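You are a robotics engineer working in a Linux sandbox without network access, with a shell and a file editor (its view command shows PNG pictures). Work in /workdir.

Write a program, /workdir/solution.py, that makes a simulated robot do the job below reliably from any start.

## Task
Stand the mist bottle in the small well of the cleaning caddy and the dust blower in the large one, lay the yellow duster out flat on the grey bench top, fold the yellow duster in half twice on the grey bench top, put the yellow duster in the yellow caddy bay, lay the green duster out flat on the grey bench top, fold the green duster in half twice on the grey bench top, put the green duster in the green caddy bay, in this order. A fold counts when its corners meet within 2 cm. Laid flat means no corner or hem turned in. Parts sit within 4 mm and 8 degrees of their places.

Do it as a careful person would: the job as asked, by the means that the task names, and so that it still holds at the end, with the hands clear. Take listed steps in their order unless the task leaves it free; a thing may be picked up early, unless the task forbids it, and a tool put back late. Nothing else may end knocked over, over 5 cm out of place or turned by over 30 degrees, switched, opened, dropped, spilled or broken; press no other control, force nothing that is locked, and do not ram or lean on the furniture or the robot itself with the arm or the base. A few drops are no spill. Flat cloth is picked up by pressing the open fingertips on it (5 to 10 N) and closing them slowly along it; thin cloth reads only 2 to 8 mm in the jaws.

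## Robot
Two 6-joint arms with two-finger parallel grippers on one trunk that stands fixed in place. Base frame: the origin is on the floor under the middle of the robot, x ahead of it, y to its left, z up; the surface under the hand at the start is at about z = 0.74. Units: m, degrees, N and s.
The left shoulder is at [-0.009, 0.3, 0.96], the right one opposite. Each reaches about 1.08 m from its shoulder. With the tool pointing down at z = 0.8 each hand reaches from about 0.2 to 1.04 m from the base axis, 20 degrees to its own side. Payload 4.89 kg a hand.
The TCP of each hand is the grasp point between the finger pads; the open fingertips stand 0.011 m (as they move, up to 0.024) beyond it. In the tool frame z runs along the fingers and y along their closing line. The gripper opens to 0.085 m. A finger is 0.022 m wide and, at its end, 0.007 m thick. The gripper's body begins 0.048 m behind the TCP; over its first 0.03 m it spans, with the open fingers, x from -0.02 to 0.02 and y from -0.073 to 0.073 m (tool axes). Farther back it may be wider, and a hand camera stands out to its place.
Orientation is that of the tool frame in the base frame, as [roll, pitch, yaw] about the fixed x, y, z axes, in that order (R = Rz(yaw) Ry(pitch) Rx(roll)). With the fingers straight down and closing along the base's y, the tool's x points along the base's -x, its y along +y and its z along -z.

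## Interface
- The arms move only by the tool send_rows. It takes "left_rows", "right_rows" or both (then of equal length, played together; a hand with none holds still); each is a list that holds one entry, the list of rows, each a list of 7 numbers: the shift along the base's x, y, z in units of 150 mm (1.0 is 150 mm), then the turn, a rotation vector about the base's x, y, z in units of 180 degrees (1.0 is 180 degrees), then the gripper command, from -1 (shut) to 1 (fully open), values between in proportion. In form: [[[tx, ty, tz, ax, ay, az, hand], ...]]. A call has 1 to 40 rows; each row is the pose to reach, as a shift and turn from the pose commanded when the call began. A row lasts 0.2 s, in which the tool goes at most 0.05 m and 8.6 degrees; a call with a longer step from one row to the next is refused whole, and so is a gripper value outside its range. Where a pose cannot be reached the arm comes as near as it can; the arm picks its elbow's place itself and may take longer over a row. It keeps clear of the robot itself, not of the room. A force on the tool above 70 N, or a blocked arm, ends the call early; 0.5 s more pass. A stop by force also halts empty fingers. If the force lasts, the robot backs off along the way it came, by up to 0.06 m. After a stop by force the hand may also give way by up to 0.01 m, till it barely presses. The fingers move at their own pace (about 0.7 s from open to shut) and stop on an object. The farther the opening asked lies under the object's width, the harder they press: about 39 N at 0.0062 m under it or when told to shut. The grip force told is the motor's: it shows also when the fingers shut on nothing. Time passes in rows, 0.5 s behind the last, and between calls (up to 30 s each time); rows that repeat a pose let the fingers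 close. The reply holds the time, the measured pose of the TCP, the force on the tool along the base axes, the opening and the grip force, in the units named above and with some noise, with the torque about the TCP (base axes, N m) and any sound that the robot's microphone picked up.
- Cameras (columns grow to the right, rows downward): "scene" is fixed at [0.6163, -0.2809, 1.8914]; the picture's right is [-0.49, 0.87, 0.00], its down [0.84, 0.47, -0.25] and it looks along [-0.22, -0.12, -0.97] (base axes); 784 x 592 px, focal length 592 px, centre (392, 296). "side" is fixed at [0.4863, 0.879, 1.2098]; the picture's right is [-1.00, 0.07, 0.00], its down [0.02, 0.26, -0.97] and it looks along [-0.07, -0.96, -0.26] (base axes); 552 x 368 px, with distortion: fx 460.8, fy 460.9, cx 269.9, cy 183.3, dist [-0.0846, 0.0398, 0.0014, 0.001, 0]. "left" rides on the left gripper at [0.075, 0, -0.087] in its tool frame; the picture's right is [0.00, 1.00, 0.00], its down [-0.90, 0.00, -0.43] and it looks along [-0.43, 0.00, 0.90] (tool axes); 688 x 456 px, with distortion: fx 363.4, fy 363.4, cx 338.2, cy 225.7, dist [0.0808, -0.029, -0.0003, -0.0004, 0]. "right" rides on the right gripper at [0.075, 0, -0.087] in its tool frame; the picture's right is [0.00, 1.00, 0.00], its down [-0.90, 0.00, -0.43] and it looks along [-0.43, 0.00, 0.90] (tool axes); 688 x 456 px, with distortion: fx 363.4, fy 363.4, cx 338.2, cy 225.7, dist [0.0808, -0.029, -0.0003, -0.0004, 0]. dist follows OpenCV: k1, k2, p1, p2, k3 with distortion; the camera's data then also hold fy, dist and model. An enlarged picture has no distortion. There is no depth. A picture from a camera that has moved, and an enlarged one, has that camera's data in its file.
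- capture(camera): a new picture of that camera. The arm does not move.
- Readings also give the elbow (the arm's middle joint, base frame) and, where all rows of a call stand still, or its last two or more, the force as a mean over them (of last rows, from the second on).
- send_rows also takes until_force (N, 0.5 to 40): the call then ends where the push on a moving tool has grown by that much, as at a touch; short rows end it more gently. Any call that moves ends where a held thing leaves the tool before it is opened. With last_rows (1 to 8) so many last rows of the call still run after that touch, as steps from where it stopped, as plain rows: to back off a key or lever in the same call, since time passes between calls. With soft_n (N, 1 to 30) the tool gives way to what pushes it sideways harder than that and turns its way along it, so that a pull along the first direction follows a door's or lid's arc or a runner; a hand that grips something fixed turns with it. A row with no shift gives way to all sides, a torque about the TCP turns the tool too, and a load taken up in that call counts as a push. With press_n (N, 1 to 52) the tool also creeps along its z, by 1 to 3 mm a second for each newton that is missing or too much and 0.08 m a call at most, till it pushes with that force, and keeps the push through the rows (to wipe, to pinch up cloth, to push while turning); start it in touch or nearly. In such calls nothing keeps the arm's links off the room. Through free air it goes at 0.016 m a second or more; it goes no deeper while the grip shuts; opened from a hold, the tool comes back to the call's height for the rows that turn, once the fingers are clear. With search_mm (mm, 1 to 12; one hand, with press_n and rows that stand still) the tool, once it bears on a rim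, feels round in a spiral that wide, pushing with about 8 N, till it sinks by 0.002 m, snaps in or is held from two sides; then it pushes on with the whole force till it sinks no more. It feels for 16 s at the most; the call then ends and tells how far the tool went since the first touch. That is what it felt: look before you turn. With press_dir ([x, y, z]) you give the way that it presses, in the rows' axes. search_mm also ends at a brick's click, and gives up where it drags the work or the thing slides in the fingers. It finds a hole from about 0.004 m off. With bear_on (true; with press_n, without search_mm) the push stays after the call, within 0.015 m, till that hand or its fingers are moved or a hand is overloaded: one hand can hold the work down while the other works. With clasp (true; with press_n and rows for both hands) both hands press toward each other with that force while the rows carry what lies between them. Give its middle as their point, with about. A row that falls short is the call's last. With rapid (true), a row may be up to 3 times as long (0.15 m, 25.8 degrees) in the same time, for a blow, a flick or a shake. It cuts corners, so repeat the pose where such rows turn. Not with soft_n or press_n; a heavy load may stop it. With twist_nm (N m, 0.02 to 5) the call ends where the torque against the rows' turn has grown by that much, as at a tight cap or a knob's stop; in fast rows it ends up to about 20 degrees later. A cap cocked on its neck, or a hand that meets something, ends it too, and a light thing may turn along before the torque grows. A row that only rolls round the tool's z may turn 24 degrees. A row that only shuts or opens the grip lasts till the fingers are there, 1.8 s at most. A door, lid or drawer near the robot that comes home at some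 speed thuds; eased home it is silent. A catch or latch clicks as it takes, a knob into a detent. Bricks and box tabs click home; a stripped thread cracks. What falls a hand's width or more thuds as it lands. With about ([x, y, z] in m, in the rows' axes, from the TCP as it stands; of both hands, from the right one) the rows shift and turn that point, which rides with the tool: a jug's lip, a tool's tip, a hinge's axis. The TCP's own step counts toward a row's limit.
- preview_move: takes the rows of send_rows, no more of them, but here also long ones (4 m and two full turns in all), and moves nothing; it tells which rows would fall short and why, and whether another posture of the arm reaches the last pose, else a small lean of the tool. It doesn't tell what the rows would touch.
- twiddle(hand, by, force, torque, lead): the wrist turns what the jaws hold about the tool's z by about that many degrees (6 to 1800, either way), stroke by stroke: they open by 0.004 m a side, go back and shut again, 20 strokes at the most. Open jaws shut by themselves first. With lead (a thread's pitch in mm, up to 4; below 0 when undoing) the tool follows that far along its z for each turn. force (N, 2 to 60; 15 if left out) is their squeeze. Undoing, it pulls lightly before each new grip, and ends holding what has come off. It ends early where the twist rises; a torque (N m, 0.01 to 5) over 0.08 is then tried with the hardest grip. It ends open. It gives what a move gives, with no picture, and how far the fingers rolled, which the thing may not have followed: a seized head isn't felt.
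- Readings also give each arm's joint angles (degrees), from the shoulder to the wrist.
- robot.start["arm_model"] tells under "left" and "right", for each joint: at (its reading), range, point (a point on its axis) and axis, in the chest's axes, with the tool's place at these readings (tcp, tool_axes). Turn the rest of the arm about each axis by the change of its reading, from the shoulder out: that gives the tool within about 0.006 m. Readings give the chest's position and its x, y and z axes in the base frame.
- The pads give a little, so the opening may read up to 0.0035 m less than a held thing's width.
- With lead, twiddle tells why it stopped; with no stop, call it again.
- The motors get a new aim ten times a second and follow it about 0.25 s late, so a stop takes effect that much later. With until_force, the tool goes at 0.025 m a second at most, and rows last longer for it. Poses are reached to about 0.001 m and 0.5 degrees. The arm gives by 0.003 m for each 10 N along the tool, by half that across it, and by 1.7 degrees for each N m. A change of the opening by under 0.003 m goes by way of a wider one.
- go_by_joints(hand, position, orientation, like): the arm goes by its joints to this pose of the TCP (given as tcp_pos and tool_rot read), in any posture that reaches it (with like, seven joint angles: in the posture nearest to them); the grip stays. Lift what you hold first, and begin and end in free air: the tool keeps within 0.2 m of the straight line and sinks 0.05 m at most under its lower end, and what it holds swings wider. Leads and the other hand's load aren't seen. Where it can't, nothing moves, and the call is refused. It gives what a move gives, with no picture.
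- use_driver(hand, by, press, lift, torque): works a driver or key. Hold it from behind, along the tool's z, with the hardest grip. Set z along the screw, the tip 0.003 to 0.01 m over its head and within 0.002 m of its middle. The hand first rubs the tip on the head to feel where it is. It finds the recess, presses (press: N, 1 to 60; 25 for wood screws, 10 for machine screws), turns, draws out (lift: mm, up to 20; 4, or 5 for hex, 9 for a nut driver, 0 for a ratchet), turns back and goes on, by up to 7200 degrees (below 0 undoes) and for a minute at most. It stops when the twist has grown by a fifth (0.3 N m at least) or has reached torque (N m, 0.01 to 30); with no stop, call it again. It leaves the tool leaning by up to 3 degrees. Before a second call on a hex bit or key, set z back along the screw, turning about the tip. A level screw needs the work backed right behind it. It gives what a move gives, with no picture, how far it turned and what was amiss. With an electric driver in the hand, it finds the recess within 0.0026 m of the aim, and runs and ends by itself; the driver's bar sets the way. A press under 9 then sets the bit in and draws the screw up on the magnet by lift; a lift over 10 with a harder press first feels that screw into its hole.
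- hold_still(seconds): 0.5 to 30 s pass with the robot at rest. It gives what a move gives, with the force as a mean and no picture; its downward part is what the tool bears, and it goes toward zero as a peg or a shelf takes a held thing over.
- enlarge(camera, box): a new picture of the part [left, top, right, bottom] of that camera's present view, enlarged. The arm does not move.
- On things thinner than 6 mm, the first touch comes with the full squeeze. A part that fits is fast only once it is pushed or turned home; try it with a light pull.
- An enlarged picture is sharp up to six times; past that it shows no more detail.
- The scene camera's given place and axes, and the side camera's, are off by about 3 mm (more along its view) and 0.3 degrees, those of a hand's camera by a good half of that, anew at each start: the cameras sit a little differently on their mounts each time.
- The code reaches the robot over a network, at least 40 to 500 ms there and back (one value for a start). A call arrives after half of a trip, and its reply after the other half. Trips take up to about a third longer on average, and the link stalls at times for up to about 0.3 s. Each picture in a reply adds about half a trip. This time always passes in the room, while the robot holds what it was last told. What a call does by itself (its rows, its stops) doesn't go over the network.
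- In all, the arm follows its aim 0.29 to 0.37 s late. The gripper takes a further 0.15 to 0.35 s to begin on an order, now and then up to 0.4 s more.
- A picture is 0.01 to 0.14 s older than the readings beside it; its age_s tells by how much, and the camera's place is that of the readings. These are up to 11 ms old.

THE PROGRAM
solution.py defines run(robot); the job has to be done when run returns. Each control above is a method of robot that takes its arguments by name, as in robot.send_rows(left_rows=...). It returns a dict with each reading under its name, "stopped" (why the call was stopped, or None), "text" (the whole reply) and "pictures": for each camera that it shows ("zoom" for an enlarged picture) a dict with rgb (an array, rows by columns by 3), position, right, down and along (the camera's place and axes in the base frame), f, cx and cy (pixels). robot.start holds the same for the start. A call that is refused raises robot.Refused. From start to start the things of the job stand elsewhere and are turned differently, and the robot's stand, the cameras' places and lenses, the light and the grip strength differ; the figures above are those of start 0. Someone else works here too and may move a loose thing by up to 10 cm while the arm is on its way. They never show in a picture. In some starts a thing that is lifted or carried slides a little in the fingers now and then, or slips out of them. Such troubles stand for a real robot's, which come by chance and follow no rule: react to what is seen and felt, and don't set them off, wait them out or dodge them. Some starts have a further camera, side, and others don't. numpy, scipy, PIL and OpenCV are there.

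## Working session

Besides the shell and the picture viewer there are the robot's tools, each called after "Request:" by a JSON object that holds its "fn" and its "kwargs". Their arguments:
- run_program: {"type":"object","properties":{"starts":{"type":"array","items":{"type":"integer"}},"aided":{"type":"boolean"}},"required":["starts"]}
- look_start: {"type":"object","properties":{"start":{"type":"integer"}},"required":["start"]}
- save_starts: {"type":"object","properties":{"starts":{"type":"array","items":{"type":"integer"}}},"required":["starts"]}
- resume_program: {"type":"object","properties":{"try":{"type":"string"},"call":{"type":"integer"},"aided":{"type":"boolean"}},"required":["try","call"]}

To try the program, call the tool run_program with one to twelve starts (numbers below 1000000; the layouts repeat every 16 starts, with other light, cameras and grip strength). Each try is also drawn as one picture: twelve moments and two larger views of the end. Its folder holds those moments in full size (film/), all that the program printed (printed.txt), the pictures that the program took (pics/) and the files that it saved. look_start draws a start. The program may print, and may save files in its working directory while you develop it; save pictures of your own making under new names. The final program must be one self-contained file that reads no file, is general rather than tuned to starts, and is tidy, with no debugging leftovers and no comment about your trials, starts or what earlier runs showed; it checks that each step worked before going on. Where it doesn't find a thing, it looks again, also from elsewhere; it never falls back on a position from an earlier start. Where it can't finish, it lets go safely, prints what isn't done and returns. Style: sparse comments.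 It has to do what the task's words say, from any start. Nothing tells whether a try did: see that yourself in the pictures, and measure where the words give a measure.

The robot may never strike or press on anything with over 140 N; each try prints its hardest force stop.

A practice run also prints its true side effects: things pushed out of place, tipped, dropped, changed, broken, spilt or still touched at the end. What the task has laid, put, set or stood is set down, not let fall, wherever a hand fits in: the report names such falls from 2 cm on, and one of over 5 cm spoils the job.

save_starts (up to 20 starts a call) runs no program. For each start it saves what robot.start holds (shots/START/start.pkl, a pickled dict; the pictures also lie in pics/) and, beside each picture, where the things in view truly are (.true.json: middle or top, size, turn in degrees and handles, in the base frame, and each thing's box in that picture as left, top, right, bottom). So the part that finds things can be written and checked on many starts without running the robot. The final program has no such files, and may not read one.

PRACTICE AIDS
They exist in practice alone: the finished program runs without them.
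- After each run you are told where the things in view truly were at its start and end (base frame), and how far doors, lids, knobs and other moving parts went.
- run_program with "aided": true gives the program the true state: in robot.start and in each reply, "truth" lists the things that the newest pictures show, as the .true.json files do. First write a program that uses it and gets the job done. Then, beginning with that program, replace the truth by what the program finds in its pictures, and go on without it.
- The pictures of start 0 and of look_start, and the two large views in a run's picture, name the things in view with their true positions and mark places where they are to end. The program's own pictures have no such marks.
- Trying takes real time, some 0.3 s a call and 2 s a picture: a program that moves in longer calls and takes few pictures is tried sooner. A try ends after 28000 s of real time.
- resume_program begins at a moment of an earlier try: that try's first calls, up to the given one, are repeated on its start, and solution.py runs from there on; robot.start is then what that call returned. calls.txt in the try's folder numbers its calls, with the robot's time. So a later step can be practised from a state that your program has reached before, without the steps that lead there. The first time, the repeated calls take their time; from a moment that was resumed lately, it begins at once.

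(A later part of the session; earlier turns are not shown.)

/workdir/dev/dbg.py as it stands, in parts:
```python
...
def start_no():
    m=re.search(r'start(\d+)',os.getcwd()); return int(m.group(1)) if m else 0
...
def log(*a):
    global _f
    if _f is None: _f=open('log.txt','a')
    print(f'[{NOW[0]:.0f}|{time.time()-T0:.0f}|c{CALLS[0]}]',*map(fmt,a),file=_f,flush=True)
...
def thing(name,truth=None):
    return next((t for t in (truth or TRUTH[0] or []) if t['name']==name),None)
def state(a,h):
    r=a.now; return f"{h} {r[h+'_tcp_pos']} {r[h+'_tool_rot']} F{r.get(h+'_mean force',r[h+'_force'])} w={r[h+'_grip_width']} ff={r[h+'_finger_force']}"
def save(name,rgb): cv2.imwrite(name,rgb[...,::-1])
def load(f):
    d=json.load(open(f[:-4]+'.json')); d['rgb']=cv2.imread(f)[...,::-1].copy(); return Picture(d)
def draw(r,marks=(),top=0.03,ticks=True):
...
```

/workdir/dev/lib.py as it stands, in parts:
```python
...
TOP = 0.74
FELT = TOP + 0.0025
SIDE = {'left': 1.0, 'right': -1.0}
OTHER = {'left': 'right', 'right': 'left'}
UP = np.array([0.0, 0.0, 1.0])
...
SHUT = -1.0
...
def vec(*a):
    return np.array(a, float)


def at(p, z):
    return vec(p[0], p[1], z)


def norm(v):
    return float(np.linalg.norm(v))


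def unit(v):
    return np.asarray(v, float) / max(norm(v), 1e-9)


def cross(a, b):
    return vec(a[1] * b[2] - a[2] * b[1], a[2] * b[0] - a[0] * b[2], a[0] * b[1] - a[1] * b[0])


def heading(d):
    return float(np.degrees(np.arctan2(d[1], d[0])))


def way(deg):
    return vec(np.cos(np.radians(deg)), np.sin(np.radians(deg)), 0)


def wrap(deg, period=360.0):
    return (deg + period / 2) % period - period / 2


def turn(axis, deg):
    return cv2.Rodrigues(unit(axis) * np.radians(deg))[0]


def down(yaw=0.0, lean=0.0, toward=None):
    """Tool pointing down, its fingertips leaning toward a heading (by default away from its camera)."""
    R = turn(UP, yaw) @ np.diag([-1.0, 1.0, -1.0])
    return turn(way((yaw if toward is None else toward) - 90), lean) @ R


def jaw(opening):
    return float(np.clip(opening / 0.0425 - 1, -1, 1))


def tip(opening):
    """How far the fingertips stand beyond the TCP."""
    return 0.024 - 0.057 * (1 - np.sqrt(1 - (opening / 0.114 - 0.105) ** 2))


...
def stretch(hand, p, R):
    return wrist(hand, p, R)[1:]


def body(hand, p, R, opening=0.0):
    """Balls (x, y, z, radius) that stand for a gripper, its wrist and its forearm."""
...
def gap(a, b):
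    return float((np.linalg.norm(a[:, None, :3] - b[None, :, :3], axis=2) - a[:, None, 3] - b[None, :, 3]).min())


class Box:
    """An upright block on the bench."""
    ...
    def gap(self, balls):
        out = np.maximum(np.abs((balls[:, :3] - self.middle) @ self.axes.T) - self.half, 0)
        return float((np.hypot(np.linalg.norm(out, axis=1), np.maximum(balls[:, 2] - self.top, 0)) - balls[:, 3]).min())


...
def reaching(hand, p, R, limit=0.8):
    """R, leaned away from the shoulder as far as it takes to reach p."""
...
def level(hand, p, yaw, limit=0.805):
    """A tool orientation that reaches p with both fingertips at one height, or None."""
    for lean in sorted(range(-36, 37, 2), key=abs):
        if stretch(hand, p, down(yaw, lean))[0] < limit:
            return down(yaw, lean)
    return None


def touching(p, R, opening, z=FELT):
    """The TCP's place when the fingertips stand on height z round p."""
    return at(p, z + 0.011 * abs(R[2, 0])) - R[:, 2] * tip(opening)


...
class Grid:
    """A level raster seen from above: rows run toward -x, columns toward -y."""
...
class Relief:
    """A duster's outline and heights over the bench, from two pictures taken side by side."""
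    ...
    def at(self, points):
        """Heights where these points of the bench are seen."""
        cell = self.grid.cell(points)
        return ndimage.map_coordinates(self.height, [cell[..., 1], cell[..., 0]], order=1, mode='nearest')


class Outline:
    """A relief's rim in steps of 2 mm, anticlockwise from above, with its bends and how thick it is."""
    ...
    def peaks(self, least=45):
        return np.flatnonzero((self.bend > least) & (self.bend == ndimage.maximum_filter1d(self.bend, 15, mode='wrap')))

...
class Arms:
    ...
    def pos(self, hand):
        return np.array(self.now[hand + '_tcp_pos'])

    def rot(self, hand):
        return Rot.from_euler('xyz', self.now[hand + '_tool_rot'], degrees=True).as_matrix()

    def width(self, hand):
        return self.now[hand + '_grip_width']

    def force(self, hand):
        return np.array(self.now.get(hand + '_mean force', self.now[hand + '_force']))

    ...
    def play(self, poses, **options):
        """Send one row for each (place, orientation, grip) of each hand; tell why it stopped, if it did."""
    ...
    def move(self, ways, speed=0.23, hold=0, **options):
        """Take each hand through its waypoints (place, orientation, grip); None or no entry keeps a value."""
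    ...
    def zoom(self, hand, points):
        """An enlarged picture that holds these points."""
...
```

View /tmp/m.png

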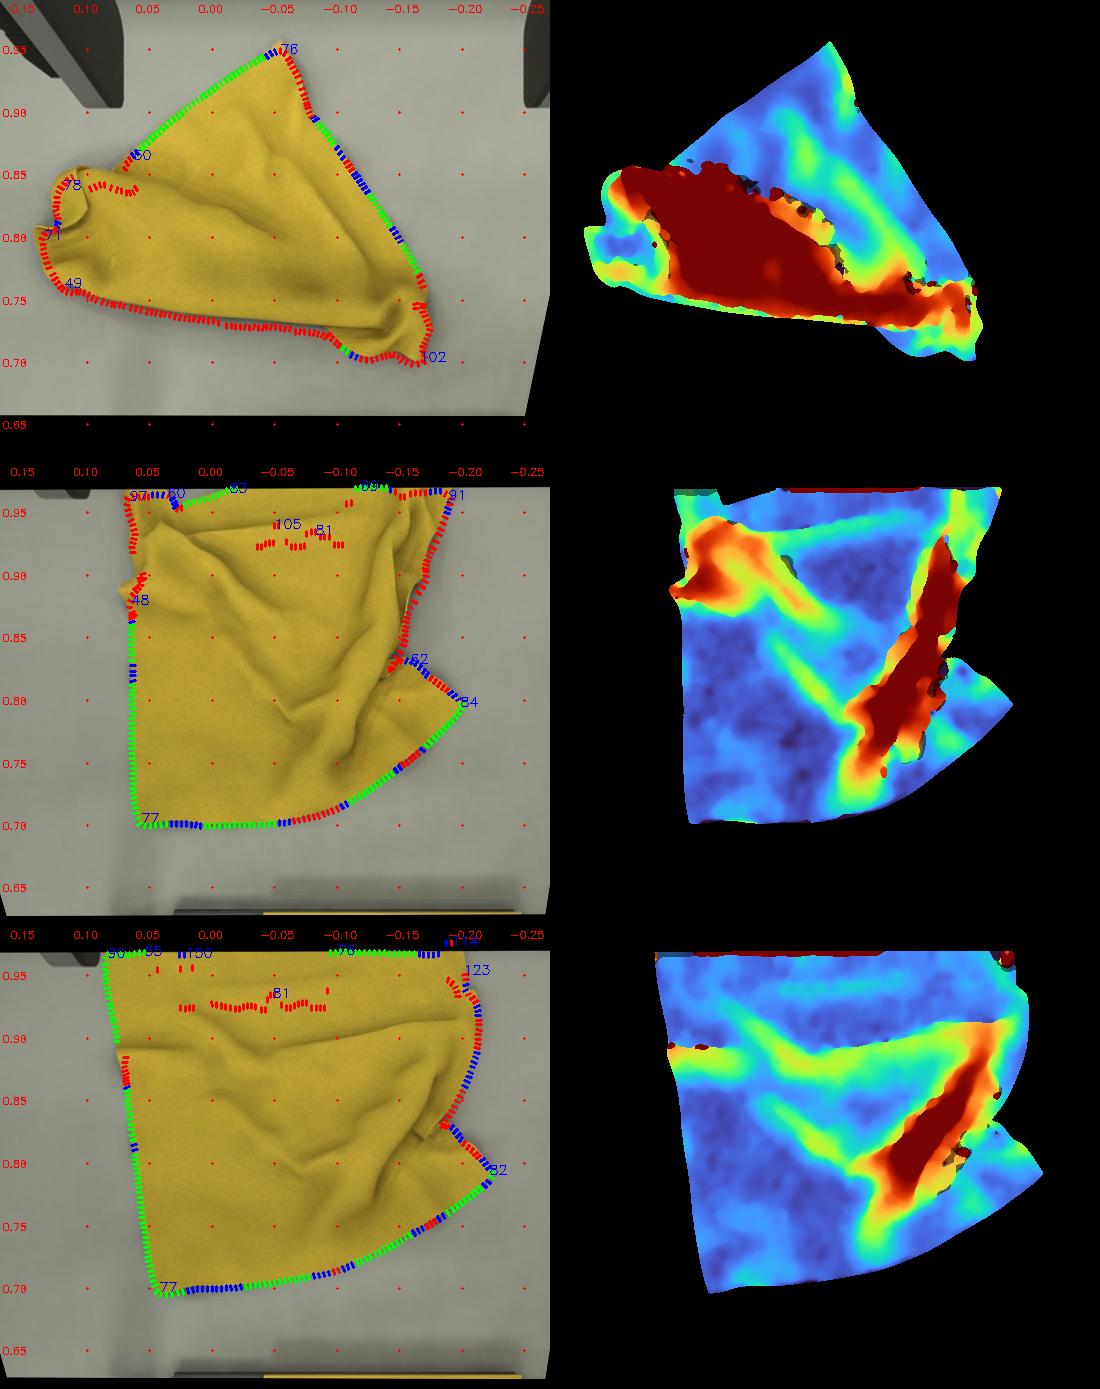

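```bash
cd /workdir; cat > dev/cloth.py <<'E'
from dbg import *
import itertools
SIZE = 0.30


class Slip(Exception):
    pass


def ramp(x, zero, one):
    return np.clip((x - zero) / (one - zero), 0, 1)


def find_corners(o):
    """(quality, index, tip, ways along both sides) for each sharp point of an outline."""
    found = []
    for i in o.peaks():
        sides = [o.xy[o.part(i + 3 * s, 14, s)] for s in (1, -1)]
        ways = [unit(p[-4:].mean(0) - p[:4].mean(0)) for p in sides]
        angle = np.degrees(np.arccos(np.clip(ways[0] @ ways[1], -1, 1)))
        thin = [np.percentile(o.thick[o.part(i, 22, s)], 20) for s in (1, -1)]
        quality = ramp(abs(angle - 88), 45, 12) * (0.6 * ramp(min(thin), 0.012, 0.006) + 0.4 * ramp(max(thin), 0.016, 0.006))
        found.append((float(quality), i, o.xy[i], ways))
    return sorted(found, key=lambda c: -c[0])


def find_hems(o):
    """(length, first index, last index, share that is thin) for each stretch of single hem."""
    notch = np.flatnonzero((o.bend < -40) & (o.bend == ndimage.minimum_filter1d(o.bend, 15, mode='wrap')))
    cuts = sorted({*o.peaks(50), *notch}) or [0]
    found = []
    for i, j in zip(cuts, cuts[1:] + cuts[:1]):
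        part = o.part(i, (j - i - 1) % o.n + 2)
        thin = o.thick[part] < 0.007
        if len(part) < 25 or thin.sum() < 12:
            continue
        low = np.flatnonzero(thin)
        a, b = (0 if low[0] < 32 else low[0]), (len(part) - 1 if len(part) - low[-1] < 32 else low[-1])
        if thin[a:b + 1].mean() > 0.25:
            found.append((norm(o.xy[part[b]] - o.xy[part[a]]), part[a], part[b], float(thin[a:b + 1].mean())))
    return sorted(found, reverse=True)


def quadrilateral(xy):
    hull = cv2.convexHull(xy[:, :2].astype(np.float32))[:, 0].astype(float)
    pick = [int(np.argmax(hull @ way(45 + 90 * k)[:2])) for k in range(4)]
    for k in list(range(4)) * 3:
        d = hull[pick[(k + 1) % 4]] - hull[pick[k - 1]]
        pick[k] = int(np.argmax(hull @ vec(d[1], -d[0])))
    return np.c_[hull[pick], np.zeros(4)]


class Work:
    def __init__(self, robot, cx, cy, boxes=()):
        self.a = Arms(robot)
        self.near, self.wall = cx + 0.035, cx + 0.39
        self.mid = min(0.0, cy + 0.23)
        self.boxes = [Box((self.wall + 0.5, 0), (1, 3), 0, 3), *boxes]
        self.n, self.base, self.marks = 0, {}, []
        self.order = (0, 1, 2)

    def rise(self, hand, z):
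        p = self.a.pos(hand)
        if p[2] >= z:
            return ()
        return at(p, z), reaching(hand, at(p, z), self.a.rot(hand), 0.812)

    def park(self, hand):
        return [self.rise(hand, 0.83), (vec(0.66, self.mid + 0.34 * SIDE[hand], 1.0), down(), 1.0)]

    def look(self, colour, y=None, half=0.25, name=None, hand=None):
        a = self.a
        y = self.mid if y is None else y
        hand = hand or ('right' if y < 0.03 else 'left')
        spots = [vec(self.near + 0.085, y + s * 0.055 * SIDE[hand], 1.135) for s in (1, -1)]
        R = reaching(hand, spots[1], down())
        grid = Grid((self.near - 0.03, y - half), (self.wall + 0.02, y + half), 0.0008)
        frame = [vec(x, y + s * half, TOP) for x in (self.near - 0.02, self.wall + 0.015) for s in (-0.9, 0.9)]
        a.move({hand: [self.rise(hand, 0.83), (spots[0], R, 1.0)], OTHER[hand]: self.park(OTHER[hand])}, hold=2)
        first = a.zoom(hand, frame)
        a.move({hand: [(spots[1], R)]}, hold=2)
        second = a.zoom(hand, frame)
        r = Relief(first, second, grid, colour)
        self.n += 1
        self.name = f'L{self.n:02d}{name or ""}'
        pickle.dump((first.data, second.data, grid, colour), open(self.name + '.pkl', 'wb'))
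        low = float(np.percentile(r.height[r.sure], 3)) if r.sure.any() else 0.003
        self.base[hand] = min(self.base.get(hand, 0.006), max(low, -0.001))
        r.height += 0.003 - self.base[hand]
        save(self.name + '.png', draw(r))
        t = thing(colour + ' duster')
        log('look', self.name, hand, 'area', r.mask.sum() * grid.res ** 2, 'low', low, t and (t['corners'], t['top_z']))
        self.last = r
        return r

    def mark(self, marks, text):
        r = self.last
        save(self.name + '.png', draw(r, list(marks) + [('t', r.grid.high - vec(0.035, 0.04), text)]))

    def room(self, balls):
        return min(box.gap(balls) for box in self.boxes)

    def stances(self, hand, choices, opening=0.05, z=FELT):
        """Ways for a hand to pinch: (cost, middle, way to the finger that stays, orientation, balls)."""
        found = []
        for p, d, cost in choices:
            for yaw, lean in itertools.product((heading(d) - 90, heading(d) + 90), range(-32, 33, 8)):
                R = down(yaw, lean)
                t, end = touching(p, R, opening, z), touching(p + d * opening / 2, R, 0, z)
                (span, roll), (last, _) = stretch(hand, t + UP * 0.03, R), stretch(hand, end, R)
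                if max(span, last) > 0.808 or abs(roll) > 165:
                    continue
                balls = np.vstack([body(hand, t, R, opening), body(hand, end, R)[:14]])
                if self.room(balls) > 0.0:
                    found.append((cost + abs(lean) / 60 + abs(wrap(yaw)) / 200, p, d, R, balls))
        return sorted(found, key=lambda s: s[0])

    def plan_pair(self, first, second):
        best = None
        for hands in (('left', 'right'), ('right', 'left')):
            options = [self.stances(h, c) for h, c in zip(hands, (first, second))]
            for s, t in sorted(itertools.product(*options), key=lambda st: st[0][0] + st[1][0]):
                plan = dict(zip(hands, (s, t)))
                spin = wrap(90 - heading(plan['left'][1] - plan['right'][1]))
                cost = s[0] + t[0] + abs(spin) / 150
                if abs(spin) > 105 or best and cost > best[0]:
                    break
                ends = [stretch(h, vec(0.8, 0.1 * SIDE[h], 0.9), turn(UP, spin) @ plan[h][3])[1] -
                        stretch(h, at(plan[h][1], 0.77), plan[h][3])[1] for h in SIDE]
                rolls = [stretch(h, at(plan[h][1], 0.77), plan[h][3])[1] + wrap(e) for h, e in zip(SIDE, ends)]
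                if max(map(abs, rolls)) < 160 and gap(s[4], t[4]) > 0.012:
                    best = cost, plan
                    break
        return best and best[1]

    def pinch(self, plan, opening=0.05, press=7, n=9, z=FELT, tall=0.06):
        a = self.a
        poses = {h: (touching(s[1], s[3], opening, z), s[3], jaw(opening)) for h, s in plan.items()}
        ways = {h: [self.rise(h, 0.86), (t + UP * tall, reaching(h, t + UP * tall, R, 0.812), g), (t + UP * 0.008, R)] for h, (t, R, g) in poses.items()}
        a.move({**{h: self.park(h) for h in SIDE}, **ways})
        for h in plan:
            if norm(a.pos(h) - poses[h][0] - UP * 0.008) > 0.012:
                log('SHORT', h, poses[h][0], state(a, h))
                raise Slip('out of reach')
        a.play({h: [pose] * 3 for h, pose in poses.items()}, press_n=press)
        a.play({h: [(a.pos(h) + plan[h][2] * opening / 2 * f, a.rot(h), jaw(opening * (1 - f)))
                    for f in np.linspace(0, 1, n + 1)[1:]] for h in plan}, press_n=press)
        for h in plan: log('pinched', state(a, h))
        weak = [h for h in plan if a.now[h + '_finger_force'] < 25]
        if weak:
            a.play({h: [(a.pos(h), a.rot(h), g) for g in (jaw(max(0.0032, a.width(h) + 0.0005)), SHUT)] for h in weak})
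            for h in weak: log('tightened', state(a, h))
        self.check(plan)

    def check(self, hands, stopped=None):
        if stopped or any(self.a.width(h) < 0.0007 for h in hands):
            raise Slip(stopped or 'empty')

    def carry(self, ways, **options):
        self.check(ways, self.a.move(ways, **options))

    def unpinch(self, ways, opening=0.05, press=4, n=7):
        a = self.a
        a.play({h: [(a.pos(h), a.rot(h), SHUT)] * 2 for h in ways}, press_n=press)
        a.play({h: [(a.pos(h) - unit(d) * opening / 2 * f - a.rot(h)[:, 2] * (tip(opening * f) - tip(0)), a.rot(h), jaw(opening * f))
                    for f in np.linspace(0, 1, n + 1)[1:]] for h, d in ways.items()}, press_n=press)
        for h in ways: log('unpinched', state(a, h))

    def tips(self, hand):
        return self.a.pos(hand) + self.a.rot(hand)[:, 2] * tip(0)

    def held(self, hand, q, R):
        """The pose that puts the shut fingertips at q."""
        R = reaching(hand, q - R[:, 2] * tip(0), R, 0.808)
        return q - R[:, 2] * tip(0), R

    def trail(self, hand, d, length=0.40):
        """Hang what one hand holds and draw it out along the bench."""
        a = self.a
        x, s = self.near + 0.17, SIDE[hand]
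        R = a.rot(hand)
        yaw = 0.0
        if d is not None:
            start = heading(R[:, 1]) - 90
            spins = [wrap(-90 * s - heading(d)) + k for k in (0, 360, -360)]
            rolls = [stretch(hand, a.pos(hand), R)[1] + s * k for k in spins]
            spin = min(zip(spins, rolls), key=lambda sr: abs(sr[0]) + 1000 * (abs(sr[1]) > 140))
            yaw = start + spin[0] if abs(spin[1]) <= 140 else wrap(start, 180) * 0
        start = heading(R[:, 1]) - 90
        yaw = wrap(yaw)
        if abs(stretch(hand, vec(x, 0, 0.9), down(yaw))[1]) > 150:
            yaw = wrap(yaw + 180)
        here = self.tips(hand)
        top = vec(x, -0.20 * s, TOP + length + 0.01)
        r0 = stretch(hand, a.pos(hand), R)[1]
        r1 = stretch(hand, *self.held(hand, top, down(yaw)))[1]
        half = start + s * (r1 - r0) / 2 if abs(r1 - r0) > 150 else start + wrap(yaw - start) / 2
        log('trail', hand, start, half, yaw, r0, r1)
        self.carry({hand: [self.held(hand, here + UP * 0.05, R)]}, speed=0.15)
        self.carry({hand: [self.held(hand, at(here * 0.7 + top * 0.3, TOP + 0.75 * length), down(half)), self.held(hand, top, down(yaw)),
                           self.held(hand, vec(x, 0.18 * s, TOP + 0.03), down(yaw)), self.held(hand, vec(x, 0.21 * s, FELT + 0.006), down(yaw))]})
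        log('laid', state(a, hand))
        if a.rot(hand)[2, 2] < -0.99:
            self.unpinch({hand: vec(0, -s, 0)})
        else:
            a.move({hand: [(None, None, jaw(0.05))]})

    def spread(self, plan, out):
        """Hang what two hands hold, draw it taut, and lay it down with the held side leading."""
        a = self.a
        P = {h: self.tips(h) for h in SIDE}
        R0 = {h: plan[h][3] for h in SIDE}
        spin, d = wrap(90 - heading(P['left'] - P['right'])), norm(P['left'] - P['right'])
        centre = (P['left'] + P['right']) / 2
        ahead = 1 if out is None or (turn(UP, spin) @ out)[0] > 0 else -1
        x0, x1 = (self.near + 0.0, self.wall - 0.055)[::ahead]
        x0, x1 = (x0, x1) if ahead > 0 else (self.wall - 0.05, self.near + 0.05)

        def pair(c, d, f=1.0, upright=False):
            T = turn(UP, spin * f)
            poses = {}
            for h in SIDE:
                R = T @ R0[h]
                q = c + way(90 - spin * (1 - f)) * SIDE[h] * d / 2
                if upright:
                    R = level(h, q + UP * 0.025, heading(R[:, 1]) - 90, 0.808) if d > 0.19 else R
                    R = T @ R0[h] if R is None else R
                poses[h] = self.held(h, q, R)
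            return poses

        def through(*steps):
            return {h: [s[h] for s in steps] for h in SIDE}

        top = vec(self.near + 0.12, self.mid, TOP + 0.32)
        self.carry(through(pair(centre + UP * 0.04, d, 0)), speed=0.15)
        self.carry(through(*[pair(centre + (top - centre) * vec(f, f, min(1, 1.5 * f)), d, f) for f in (0.25, 0.5, 0.75, 1)]))
        log('hung', spin, ahead, d, state(a, 'left'), state(a, 'right'))
        pull = (a.force('right') - a.force('left'))[1] / 2
        if pull < 2:
            a.move(through(pair(top, 0.40)), speed=0.025, until_force=2.5)
        d = norm(self.tips('left') - self.tips('right'))
        pull = (a.force('right') - a.force('left'))[1] / 2
        log('taut', d, pull, a.width('left'), a.width('right'))
        self.check(SIDE)
        d -= 0.003 + max(pull, 0) * 0.001
        path = [(x0, 0.32), (x0, 0.295), (x1 - 0.03 * ahead, 0.03)]
        self.carry(through(*[pair(vec(x, self.mid, TOP + z), d) for x, z in path], pair(vec(x1, self.mid, FELT + 0.006), d, upright=True)), speed=0.2)
        log('laid', state(a, 'left'), state(a, 'right'))
        if max(abs(a.rot(h)[2, 1]) for h in SIDE) < 0.04:
            self.unpinch({h: turn(UP, spin) @ plan[h][2] for h in SIDE})
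        else:
            a.move({h: [(None, None, jaw(0.04))] for h in SIDE})

    def leaning(self, hand, points, toward):
        R = down(0, 20, toward)
        for p in points:
            R = reaching(hand, touching(p, R, 0) + UP * 0.02, R, 0.805)
        return R

    def smooth(self, pinner, pin, strokes, press=3, hold=10):
        """One hand holds the cloth down while the other's fingertips stroke it."""
        a, h = self.a, OTHER[pinner]
        Rp = self.leaning(pinner, [pin], -90 * SIDE[pinner])
        tp = touching(pin, Rp, 0)
        for k, points in enumerate(strokes):
            R = self.leaning(h, points, -90 * SIDE[h])
            path = [touching(p, R, 0) for p in points]
            ways = {h: [self.rise(h, 0.80), (path[0] + UP * 0.035, R, SHUT), (path[0] + UP * 0.004,)]}
            if k == 0:
                ways[pinner] = [self.rise(pinner, 0.80), (tp + UP * 0.035, Rp, SHUT), (tp + UP * 0.002,)]
            a.move(ways)
            if k == 0:
                a.play({pinner: [(tp, Rp, SHUT)] * 2}, press_n=hold, press_dir=[0, 0, -1], bear_on=True)
            a.play({h: [(path[0], R, SHUT)] * 2}, press_n=press, press_dir=[0, 0, -1])
            z = a.pos(h)[2]
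            a.move({h: [(at(p, z),) for p in path[1:]]}, speed=0.08, press_n=press, press_dir=[0, 0, -1])
            log('stroked', state(a, h), a.force(pinner))

    def iron(self, o):
        quad = quadrilateral(o.xy)
        middle = quad.mean(0)
        yaw = np.degrees(np.angle(sum(complex(*(q - middle)[:2]) * 1j ** -k for k, q in enumerate(quad))))
        ideal = np.array([middle + way(yaw + 90 * k) * SIZE * 0.7071 for k in range(4)])
        jobs, marks = {h: [] for h in SIDE}, []
        order = np.argsort(quad[:, 1])
        for rank, k in enumerate(order):
            out = unit(ideal[k] - middle)
            start = quad[k] - unit(quad[k] - middle) * 0.07
            points = [start, ideal[k] - out * 0.05, ideal[k] + out * 0.005]
            for p in points:
                p[0] = np.clip(p[0], self.near + 0.018, self.wall - 0.022)
            jobs['left' if rank > 1 else 'right'].append(points)
            marks += [('l', p, q, (255, 0, 255)) for p, q in zip(points, points[1:])]
        self.mark(marks, 'iron')
        for h in SIDE:
            self.smooth(OTHER[h], middle, jobs[h])

    def spot(self, o, i, sense, corner):
        """Places to pinch the hem that leaves outline point i: (middle, way to the inner finger, cost)."""
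        along = unit(o.xy[(i + sense * 22) % o.n] - o.xy[(i + sense * 3) % o.n])
        inward = cross(UP, along) * sense
        p = o.xy[i]
        choices = [(p + along * (0.014 if corner else 0.022) + inward * 0.032, inward), (p + along * 0.034 + inward * 0.012, along)]
        d = unit(along + inward)
        choices.append((p + d * 0.04, d) if corner else (p + along * 0.035 + inward * 0.026, d))
        return [(*choices[k], 0.5 * rank) for rank, k in enumerate(self.order)]

    def step(self, r, rng):
        o = Outline(r)
        corners, hems = find_corners(o), find_hems(o)
        area = cv2.contourArea(o.xy[:, :2].astype(np.float32))
        quad = quadrilateral(o.xy)
        sides = np.linalg.norm(quad - np.roll(quad, 1, 0), axis=1)
        log('area', area, 'sides', sides, 'corners', [(c[0], c[2][:2]) for c in corners[:4]], 'hems', [(h[0], h[3]) for h in hems])
        marks = [('l', o.xy[k], o.xy[k] - o.inward[k] * 0.004, (0, 255, 0)) for k in range(0, o.n, 3) if o.thick[k] < 0.007]
        marks += [('t', c[2], f'{c[0]:.1f}') for c in corners if c[0] > 0.1]
        if area > 0.955 * SIZE ** 2 and sides.min() > SIZE - 0.015:
            self.mark(marks, 'flat')
            return True
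        if area > 0.76 * SIZE ** 2 and self.ironed < 2 and sides.min() > 0.7 * SIZE:
            self.ironed += 1
            return self.iron(o)
        self.ironed = 0
        quality = lambda i: max([c[0] for c in corners if min((c[1] - i) % o.n, (i - c[1]) % o.n) < 5], default=0)
        options = []
        for length, i, j, thin in hems:
            if length > 0.1:
                out = cross(unit(o.xy[j] - o.xy[i]), UP)
                options.append((length + 0.05 * (quality(i) + quality(j) + thin), 'hem', out,
                                self.spot(o, i, 1, quality(i) > 0.3), self.spot(o, j, -1, quality(j) > 0.3)))
        for c, e in itertools.combinations([c for c in corners if c[0] > 0.5], 2):
            if 0.1 < norm(c[2] - e[2]) < SIZE + 0.01:
                if (e[1] - c[1]) % o.n > o.n / 2:
                    c, e = e, c
                options.append((0.15 + 0.05 * (c[0] + e[0]), 'corners', cross(unit(e[2] - c[2]), UP), self.spot(o, c[1], 1, True), self.spot(o, e[1], -1, True)))
        for score, kind, out, first, second in sorted(options, key=lambda x: -x[0])[:4]:
            plan = self.plan_pair(first, second)
            log('option', kind, score, bool(plan))
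            if plan:
                self.mark(marks + [('l', s[1] - s[2] * 0.025, s[1] + s[2] * 0.025, (255, 0, 255) if h == 'left' else (0, 255, 255)) for h, s in plan.items()], kind)
                self.pinch(plan)
                return self.spread(plan, out)
        middle = o.xy.mean(0)
        for c in sorted(corners, key=lambda c: -(c[0] + 3 * norm(c[2] - middle) + 0.2 * rng.random())):
            d = unit(c[3][0] + c[3][1])
            choices = [(c[2] + d * 0.04, d, 0)] + [(c[2] + u * 0.033 + v * 0.013, u, 0.4) for u, v in (c[3], c[3][::-1])]
            stances = sorted([(s[0] + 0.5 * SIDE[h] * d[1] * 1.0, h, s) for h in SIDE for s in self.stances(h, choices)[:1]], key=lambda x: x[0])
            if stances:
                _, h, s = stances[0]
                self.mark(marks + [('l', s[1] - s[2] * 0.025, s[1] + s[2] * 0.025, (255, 0, 255) if h == 'left' else (0, 255, 255))], 'one')
                self.pinch({h: s})
                return self.trail(h, s[2])
        log('no action')


def setup(robot):
    T = robot.start['truth']
    for r in robot.start['truth']: pass
    import glob
    allt = {}
    for f in glob.glob(f'/workdir/shots/{start_no() % 16}/pics/*.true.json'):
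        for t in json.load(open(f))['things']: allt[t['name']] = t
    for t in T: allt[t['name']] = t
    cx, cy, _ = allt['grey bench top']['top']
    tub = allt['cloth tub']
    boxes = [Box(tub['centre'], tub['size'][:2], tub['yaw'], 0.79), Box((cx - 0.138, cy + 0.559), (0.44, 0.28), 0, 0.81), Box((cx - 0.16, cy + 0.072), (0.39, 0.27), 0, 0.766)]
    w = Work(robot, cx, cy, boxes)
    w.ironed = 0
    return w, allt


def from_tub(w, m):
    a = w.a
    R = reaching('right', at(m, 0.77), down())
    a.move({'left': w.park('left'), 'right': [w.rise('right', 0.95), (at(m, 0.92), R, jaw(0.07)), (at(m, 0.775),)]})
    a.play({'right': [(at(m, 0.768), R, jaw(0.07))] * 4}, press_n=7)
    a.play({'right': [(a.pos('right'), R, jaw(0.07 * (1 - f))) for f in np.linspace(0, 1, 12)[1:]]}, press_n=7)
    log('tub', state(a, 'right'))
    if a.now['right_finger_force'] < 25:
        a.play({'right': [(a.pos('right'), a.rot('right'), g) for g in (jaw(max(0.0032, a.width('right') + 0.0005)), SHUT)]})
    w.carry({'right': [(at(m, 0.86),), (at(m, 1.12), reaching('right', at(m, 1.12), down()))]})
    x = w.near + 0.17
    w.carry({'right': [w.held('right', q, down()) for q in (vec(x, -0.3, 1.08), vec(x, -0.2, 1.0), vec(x, 0.06, 0.77), vec(x, 0.10, 0.755))]})
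    a.move({'right': [(None, None, jaw(0.07))]})
E
cat > solution.py <<'E'
import sys; sys.path.insert(0,'/workdir/dev')
from cloth import *
def run(robot):
    w,T=setup(robot); S=start_no(); rng=np.random.default_rng(S)
    w.order=[(0,2,1),(2,0,1),(1,2,0)][S%3]
    from_tub(w,np.array(T['yellow duster']['centre']))
    for k in range(7):
        r=w.look('yellow')
        if k==6 or time.time()-T0>900: break
        try:
            if w.step(r,rng): break
        except Slip as e:
            log('SLIP',e,state(w.a,'left'),state(w.a,'right'))
            w.a.move({h:[(None,None,1.0)] for h in SIDE})
E
cat > dev/plan_t.py <<'E'
from cloth import *
import glob
class Fake:
    start=pickle.load(open('/workdir/shots/1/start.pkl','rb'))
w=Work(Fake,0.598,-0.177); w.ironed=0
w.pinch=lambda plan: print({h:(s[0],s[1],s[2],Rot.from_matrix(s[3]).as_euler('xyz',degrees=True)) for h,s in plan.items()})
w.spread=w.trail=w.smooth=lambda *a:None
for d,k in (('010',0),('011',0),('011',2)):
    fs=sorted(glob.glob(f'/workdir/runs/{d}_start17/pics/*zoom.png'))
    f=[fs[1],fs[3]] if d=='010' else fs[k:k+2]
    r=Relief(load(f[0]),load(f[1]),Grid((0.62,-0.27),(0.99,0.17),0.0008),'yellow')
    w.last=r; w.name=f'/tmp/p{d}{k}'; t=time.process_time(); w.step(r,np.random.default_rng(0)); print(time.process_time()-t)
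E
cd /tmp; rm -f log.txt; python3 /workdir/dev/plan_t.py; cat log.txt; python3 -c "
import sys; sys.path.insert(0,'/workdir/dev')
from lib import *
for h in SIDE:
  for y in (-30,0,30): print(h,y,stretch(h,vec(.8,0,.8),down(y)))"
```

```text
{'right': (0.7818467093165611, array([ 0.91990173, -0.03075837,  0.        ]), array([-0.49549923,  0.86860838,  0.        ]), array([-180.       ,    8.       , -150.2973248])), 'left': (0.6404277098493643, array([0.85317879, 0.02555263, 0.        ]), array([-0.744143  , -0.66802035,  0.        ]), array([-180.        ,   24.        ,  131.91445803]))}
0.18507239900000005
{'left': (0.44518988024370926, array([0.73486607, 0.04355319, 0.        ]), array([ 0.99985904,  0.0167897 , -0.        ]), array([180.        ,   0.        ,  90.96202395])), 'right': (0.22280847857904604, array([ 0.80784447, -0.16566856,  0.        ]), array([ 0.70167688,  0.7124953 , -0.        ]), array([180.        ,   0.        , 135.43830428]))}
0.23571224999999973
{'left': (0.44104501176287786, array([0.95559622, 0.05018226, 0.        ]), array([ 0.14278445, -0.98975381,  0.        ]), array([-180.        ,   24.        , -171.79099765])), 'right': (0.320177496471238, array([0.71698561, 0.01333644, 0.        ]), array([ 0.18570376, -0.98260578, -0.        ]), array([-180.        ,   16.        , -169.29783404]))}
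0.22005856000000001
[0|1|c0] area 0.04166 sides [0.202,0.083,0.289,0.269] corners ((0.7814 [0.947,-0.054]) (0.1204 [0.839,0.119]) (0.08943 [0.701,-0.166]) (0.0044 [0.76,0.118])) hems ((0.1682 0.5952) (0.1451 0.8947))
[0|1|c0] option hem 0.2289 True
[0|1|c0] area 0.05482 sides [0.25,0.258,0.262,0.18] corners ((1 [0.703,0.057]) (0.968 [0.795,-0.198]) (0.4242 [0.96,0.066]) (0.4172 [0.96,-0.188])) hems ((0.2716 0.6164) (0.1933 0.7321) (0.07003 0.4211))
[0|2|c0] option hem 0.4008 True
[0|2|c0] area 0.06093 sides [0.275,0.271,0.279,0.188] corners ((1 [0.965,0.084]) (1 [0.697,0.042]) (0.9711 [0.966,0.055]) (0.9453 [0.791,-0.222])) hems ((0.2802 0.6871) (0.2708 0.8633) (0.09128 0.7609))
[0|2|c0] option hem 0.414 True
left -30 (0.7447920187338473, np.float64(-9.483030560885297))
left 0 (0.7447920187338473, np.float64(20.5169694391147))
left 30 (0.7447920187338473, np.float64(50.516969439114696))
right -30 (0.7447920187338473, np.float64(50.516969439114696))
right 0 (0.7447920187338473, np.float64(20.5169694391147))
right 30 (0.7447920187338473, np.float64(-9.483030560885297))
```

```bash
cd /workdir; python3 - <<'E'
s=open('dev/cloth.py').read()
old=s[s.index('    def trail(self'):s.index('    def spread(self')]
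new='''    def trail(self, hand, d, length=0.40):
        """Hang what one hand holds and draw it out along the bench."""
        a = self.a
        R, here = a.rot(hand), self.tips(hand)
        s = -np.sign(R[:, 1] @ d)
        x, y = self.near + 0.17, 0.03 * SIDE[hand]
        top = vec(x, y - 0.21 * s, TOP + length + 0.01)
        half = SIDE[hand] * (stretch(hand, a.pos(hand), R)[1] - stretch(hand, a.pos(hand), down())[1]) / 2
        self.carry({hand: [self.held(hand, here + UP * 0.05, R)]}, speed=0.15)
        self.carry({hand: [self.held(hand, at(here * 0.6 + top * 0.4, TOP + 0.75 * length), down(half)), self.held(hand, top, down()),
                           self.held(hand, vec(x, y + 0.17 * s, TOP + 0.03), down()), self.held(hand, vec(x, y + 0.2 * s, FELT + 0.006), down())]})
        log('laid', state(a, hand))
        if abs(a.rot(hand)[2, 1]) < 0.04:
            self.unpinch({hand: vec(0, -s, 0)})
        else:
            a.move({hand: [(None, None, jaw(0.05))]})

'''
s=s.replace(old,new)
s=s.replace("stances = sorted([(s[0] + 0.5 * SIDE[h] * d[1] * 1.0, h, s) for h in SIDE for s in self.stances(h, choices)[:1]], key=lambda x: x[0])","stances = sorted([(s[0] + 0.2 * SIDE[h] * (s[3][:, 1] @ s[2]), h, s) for h in SIDE for s in self.stances(h, choices)], key=lambda x: x[0])")
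open('dev/cloth.py','w').write(s)
E
```

```text
(no output)
```

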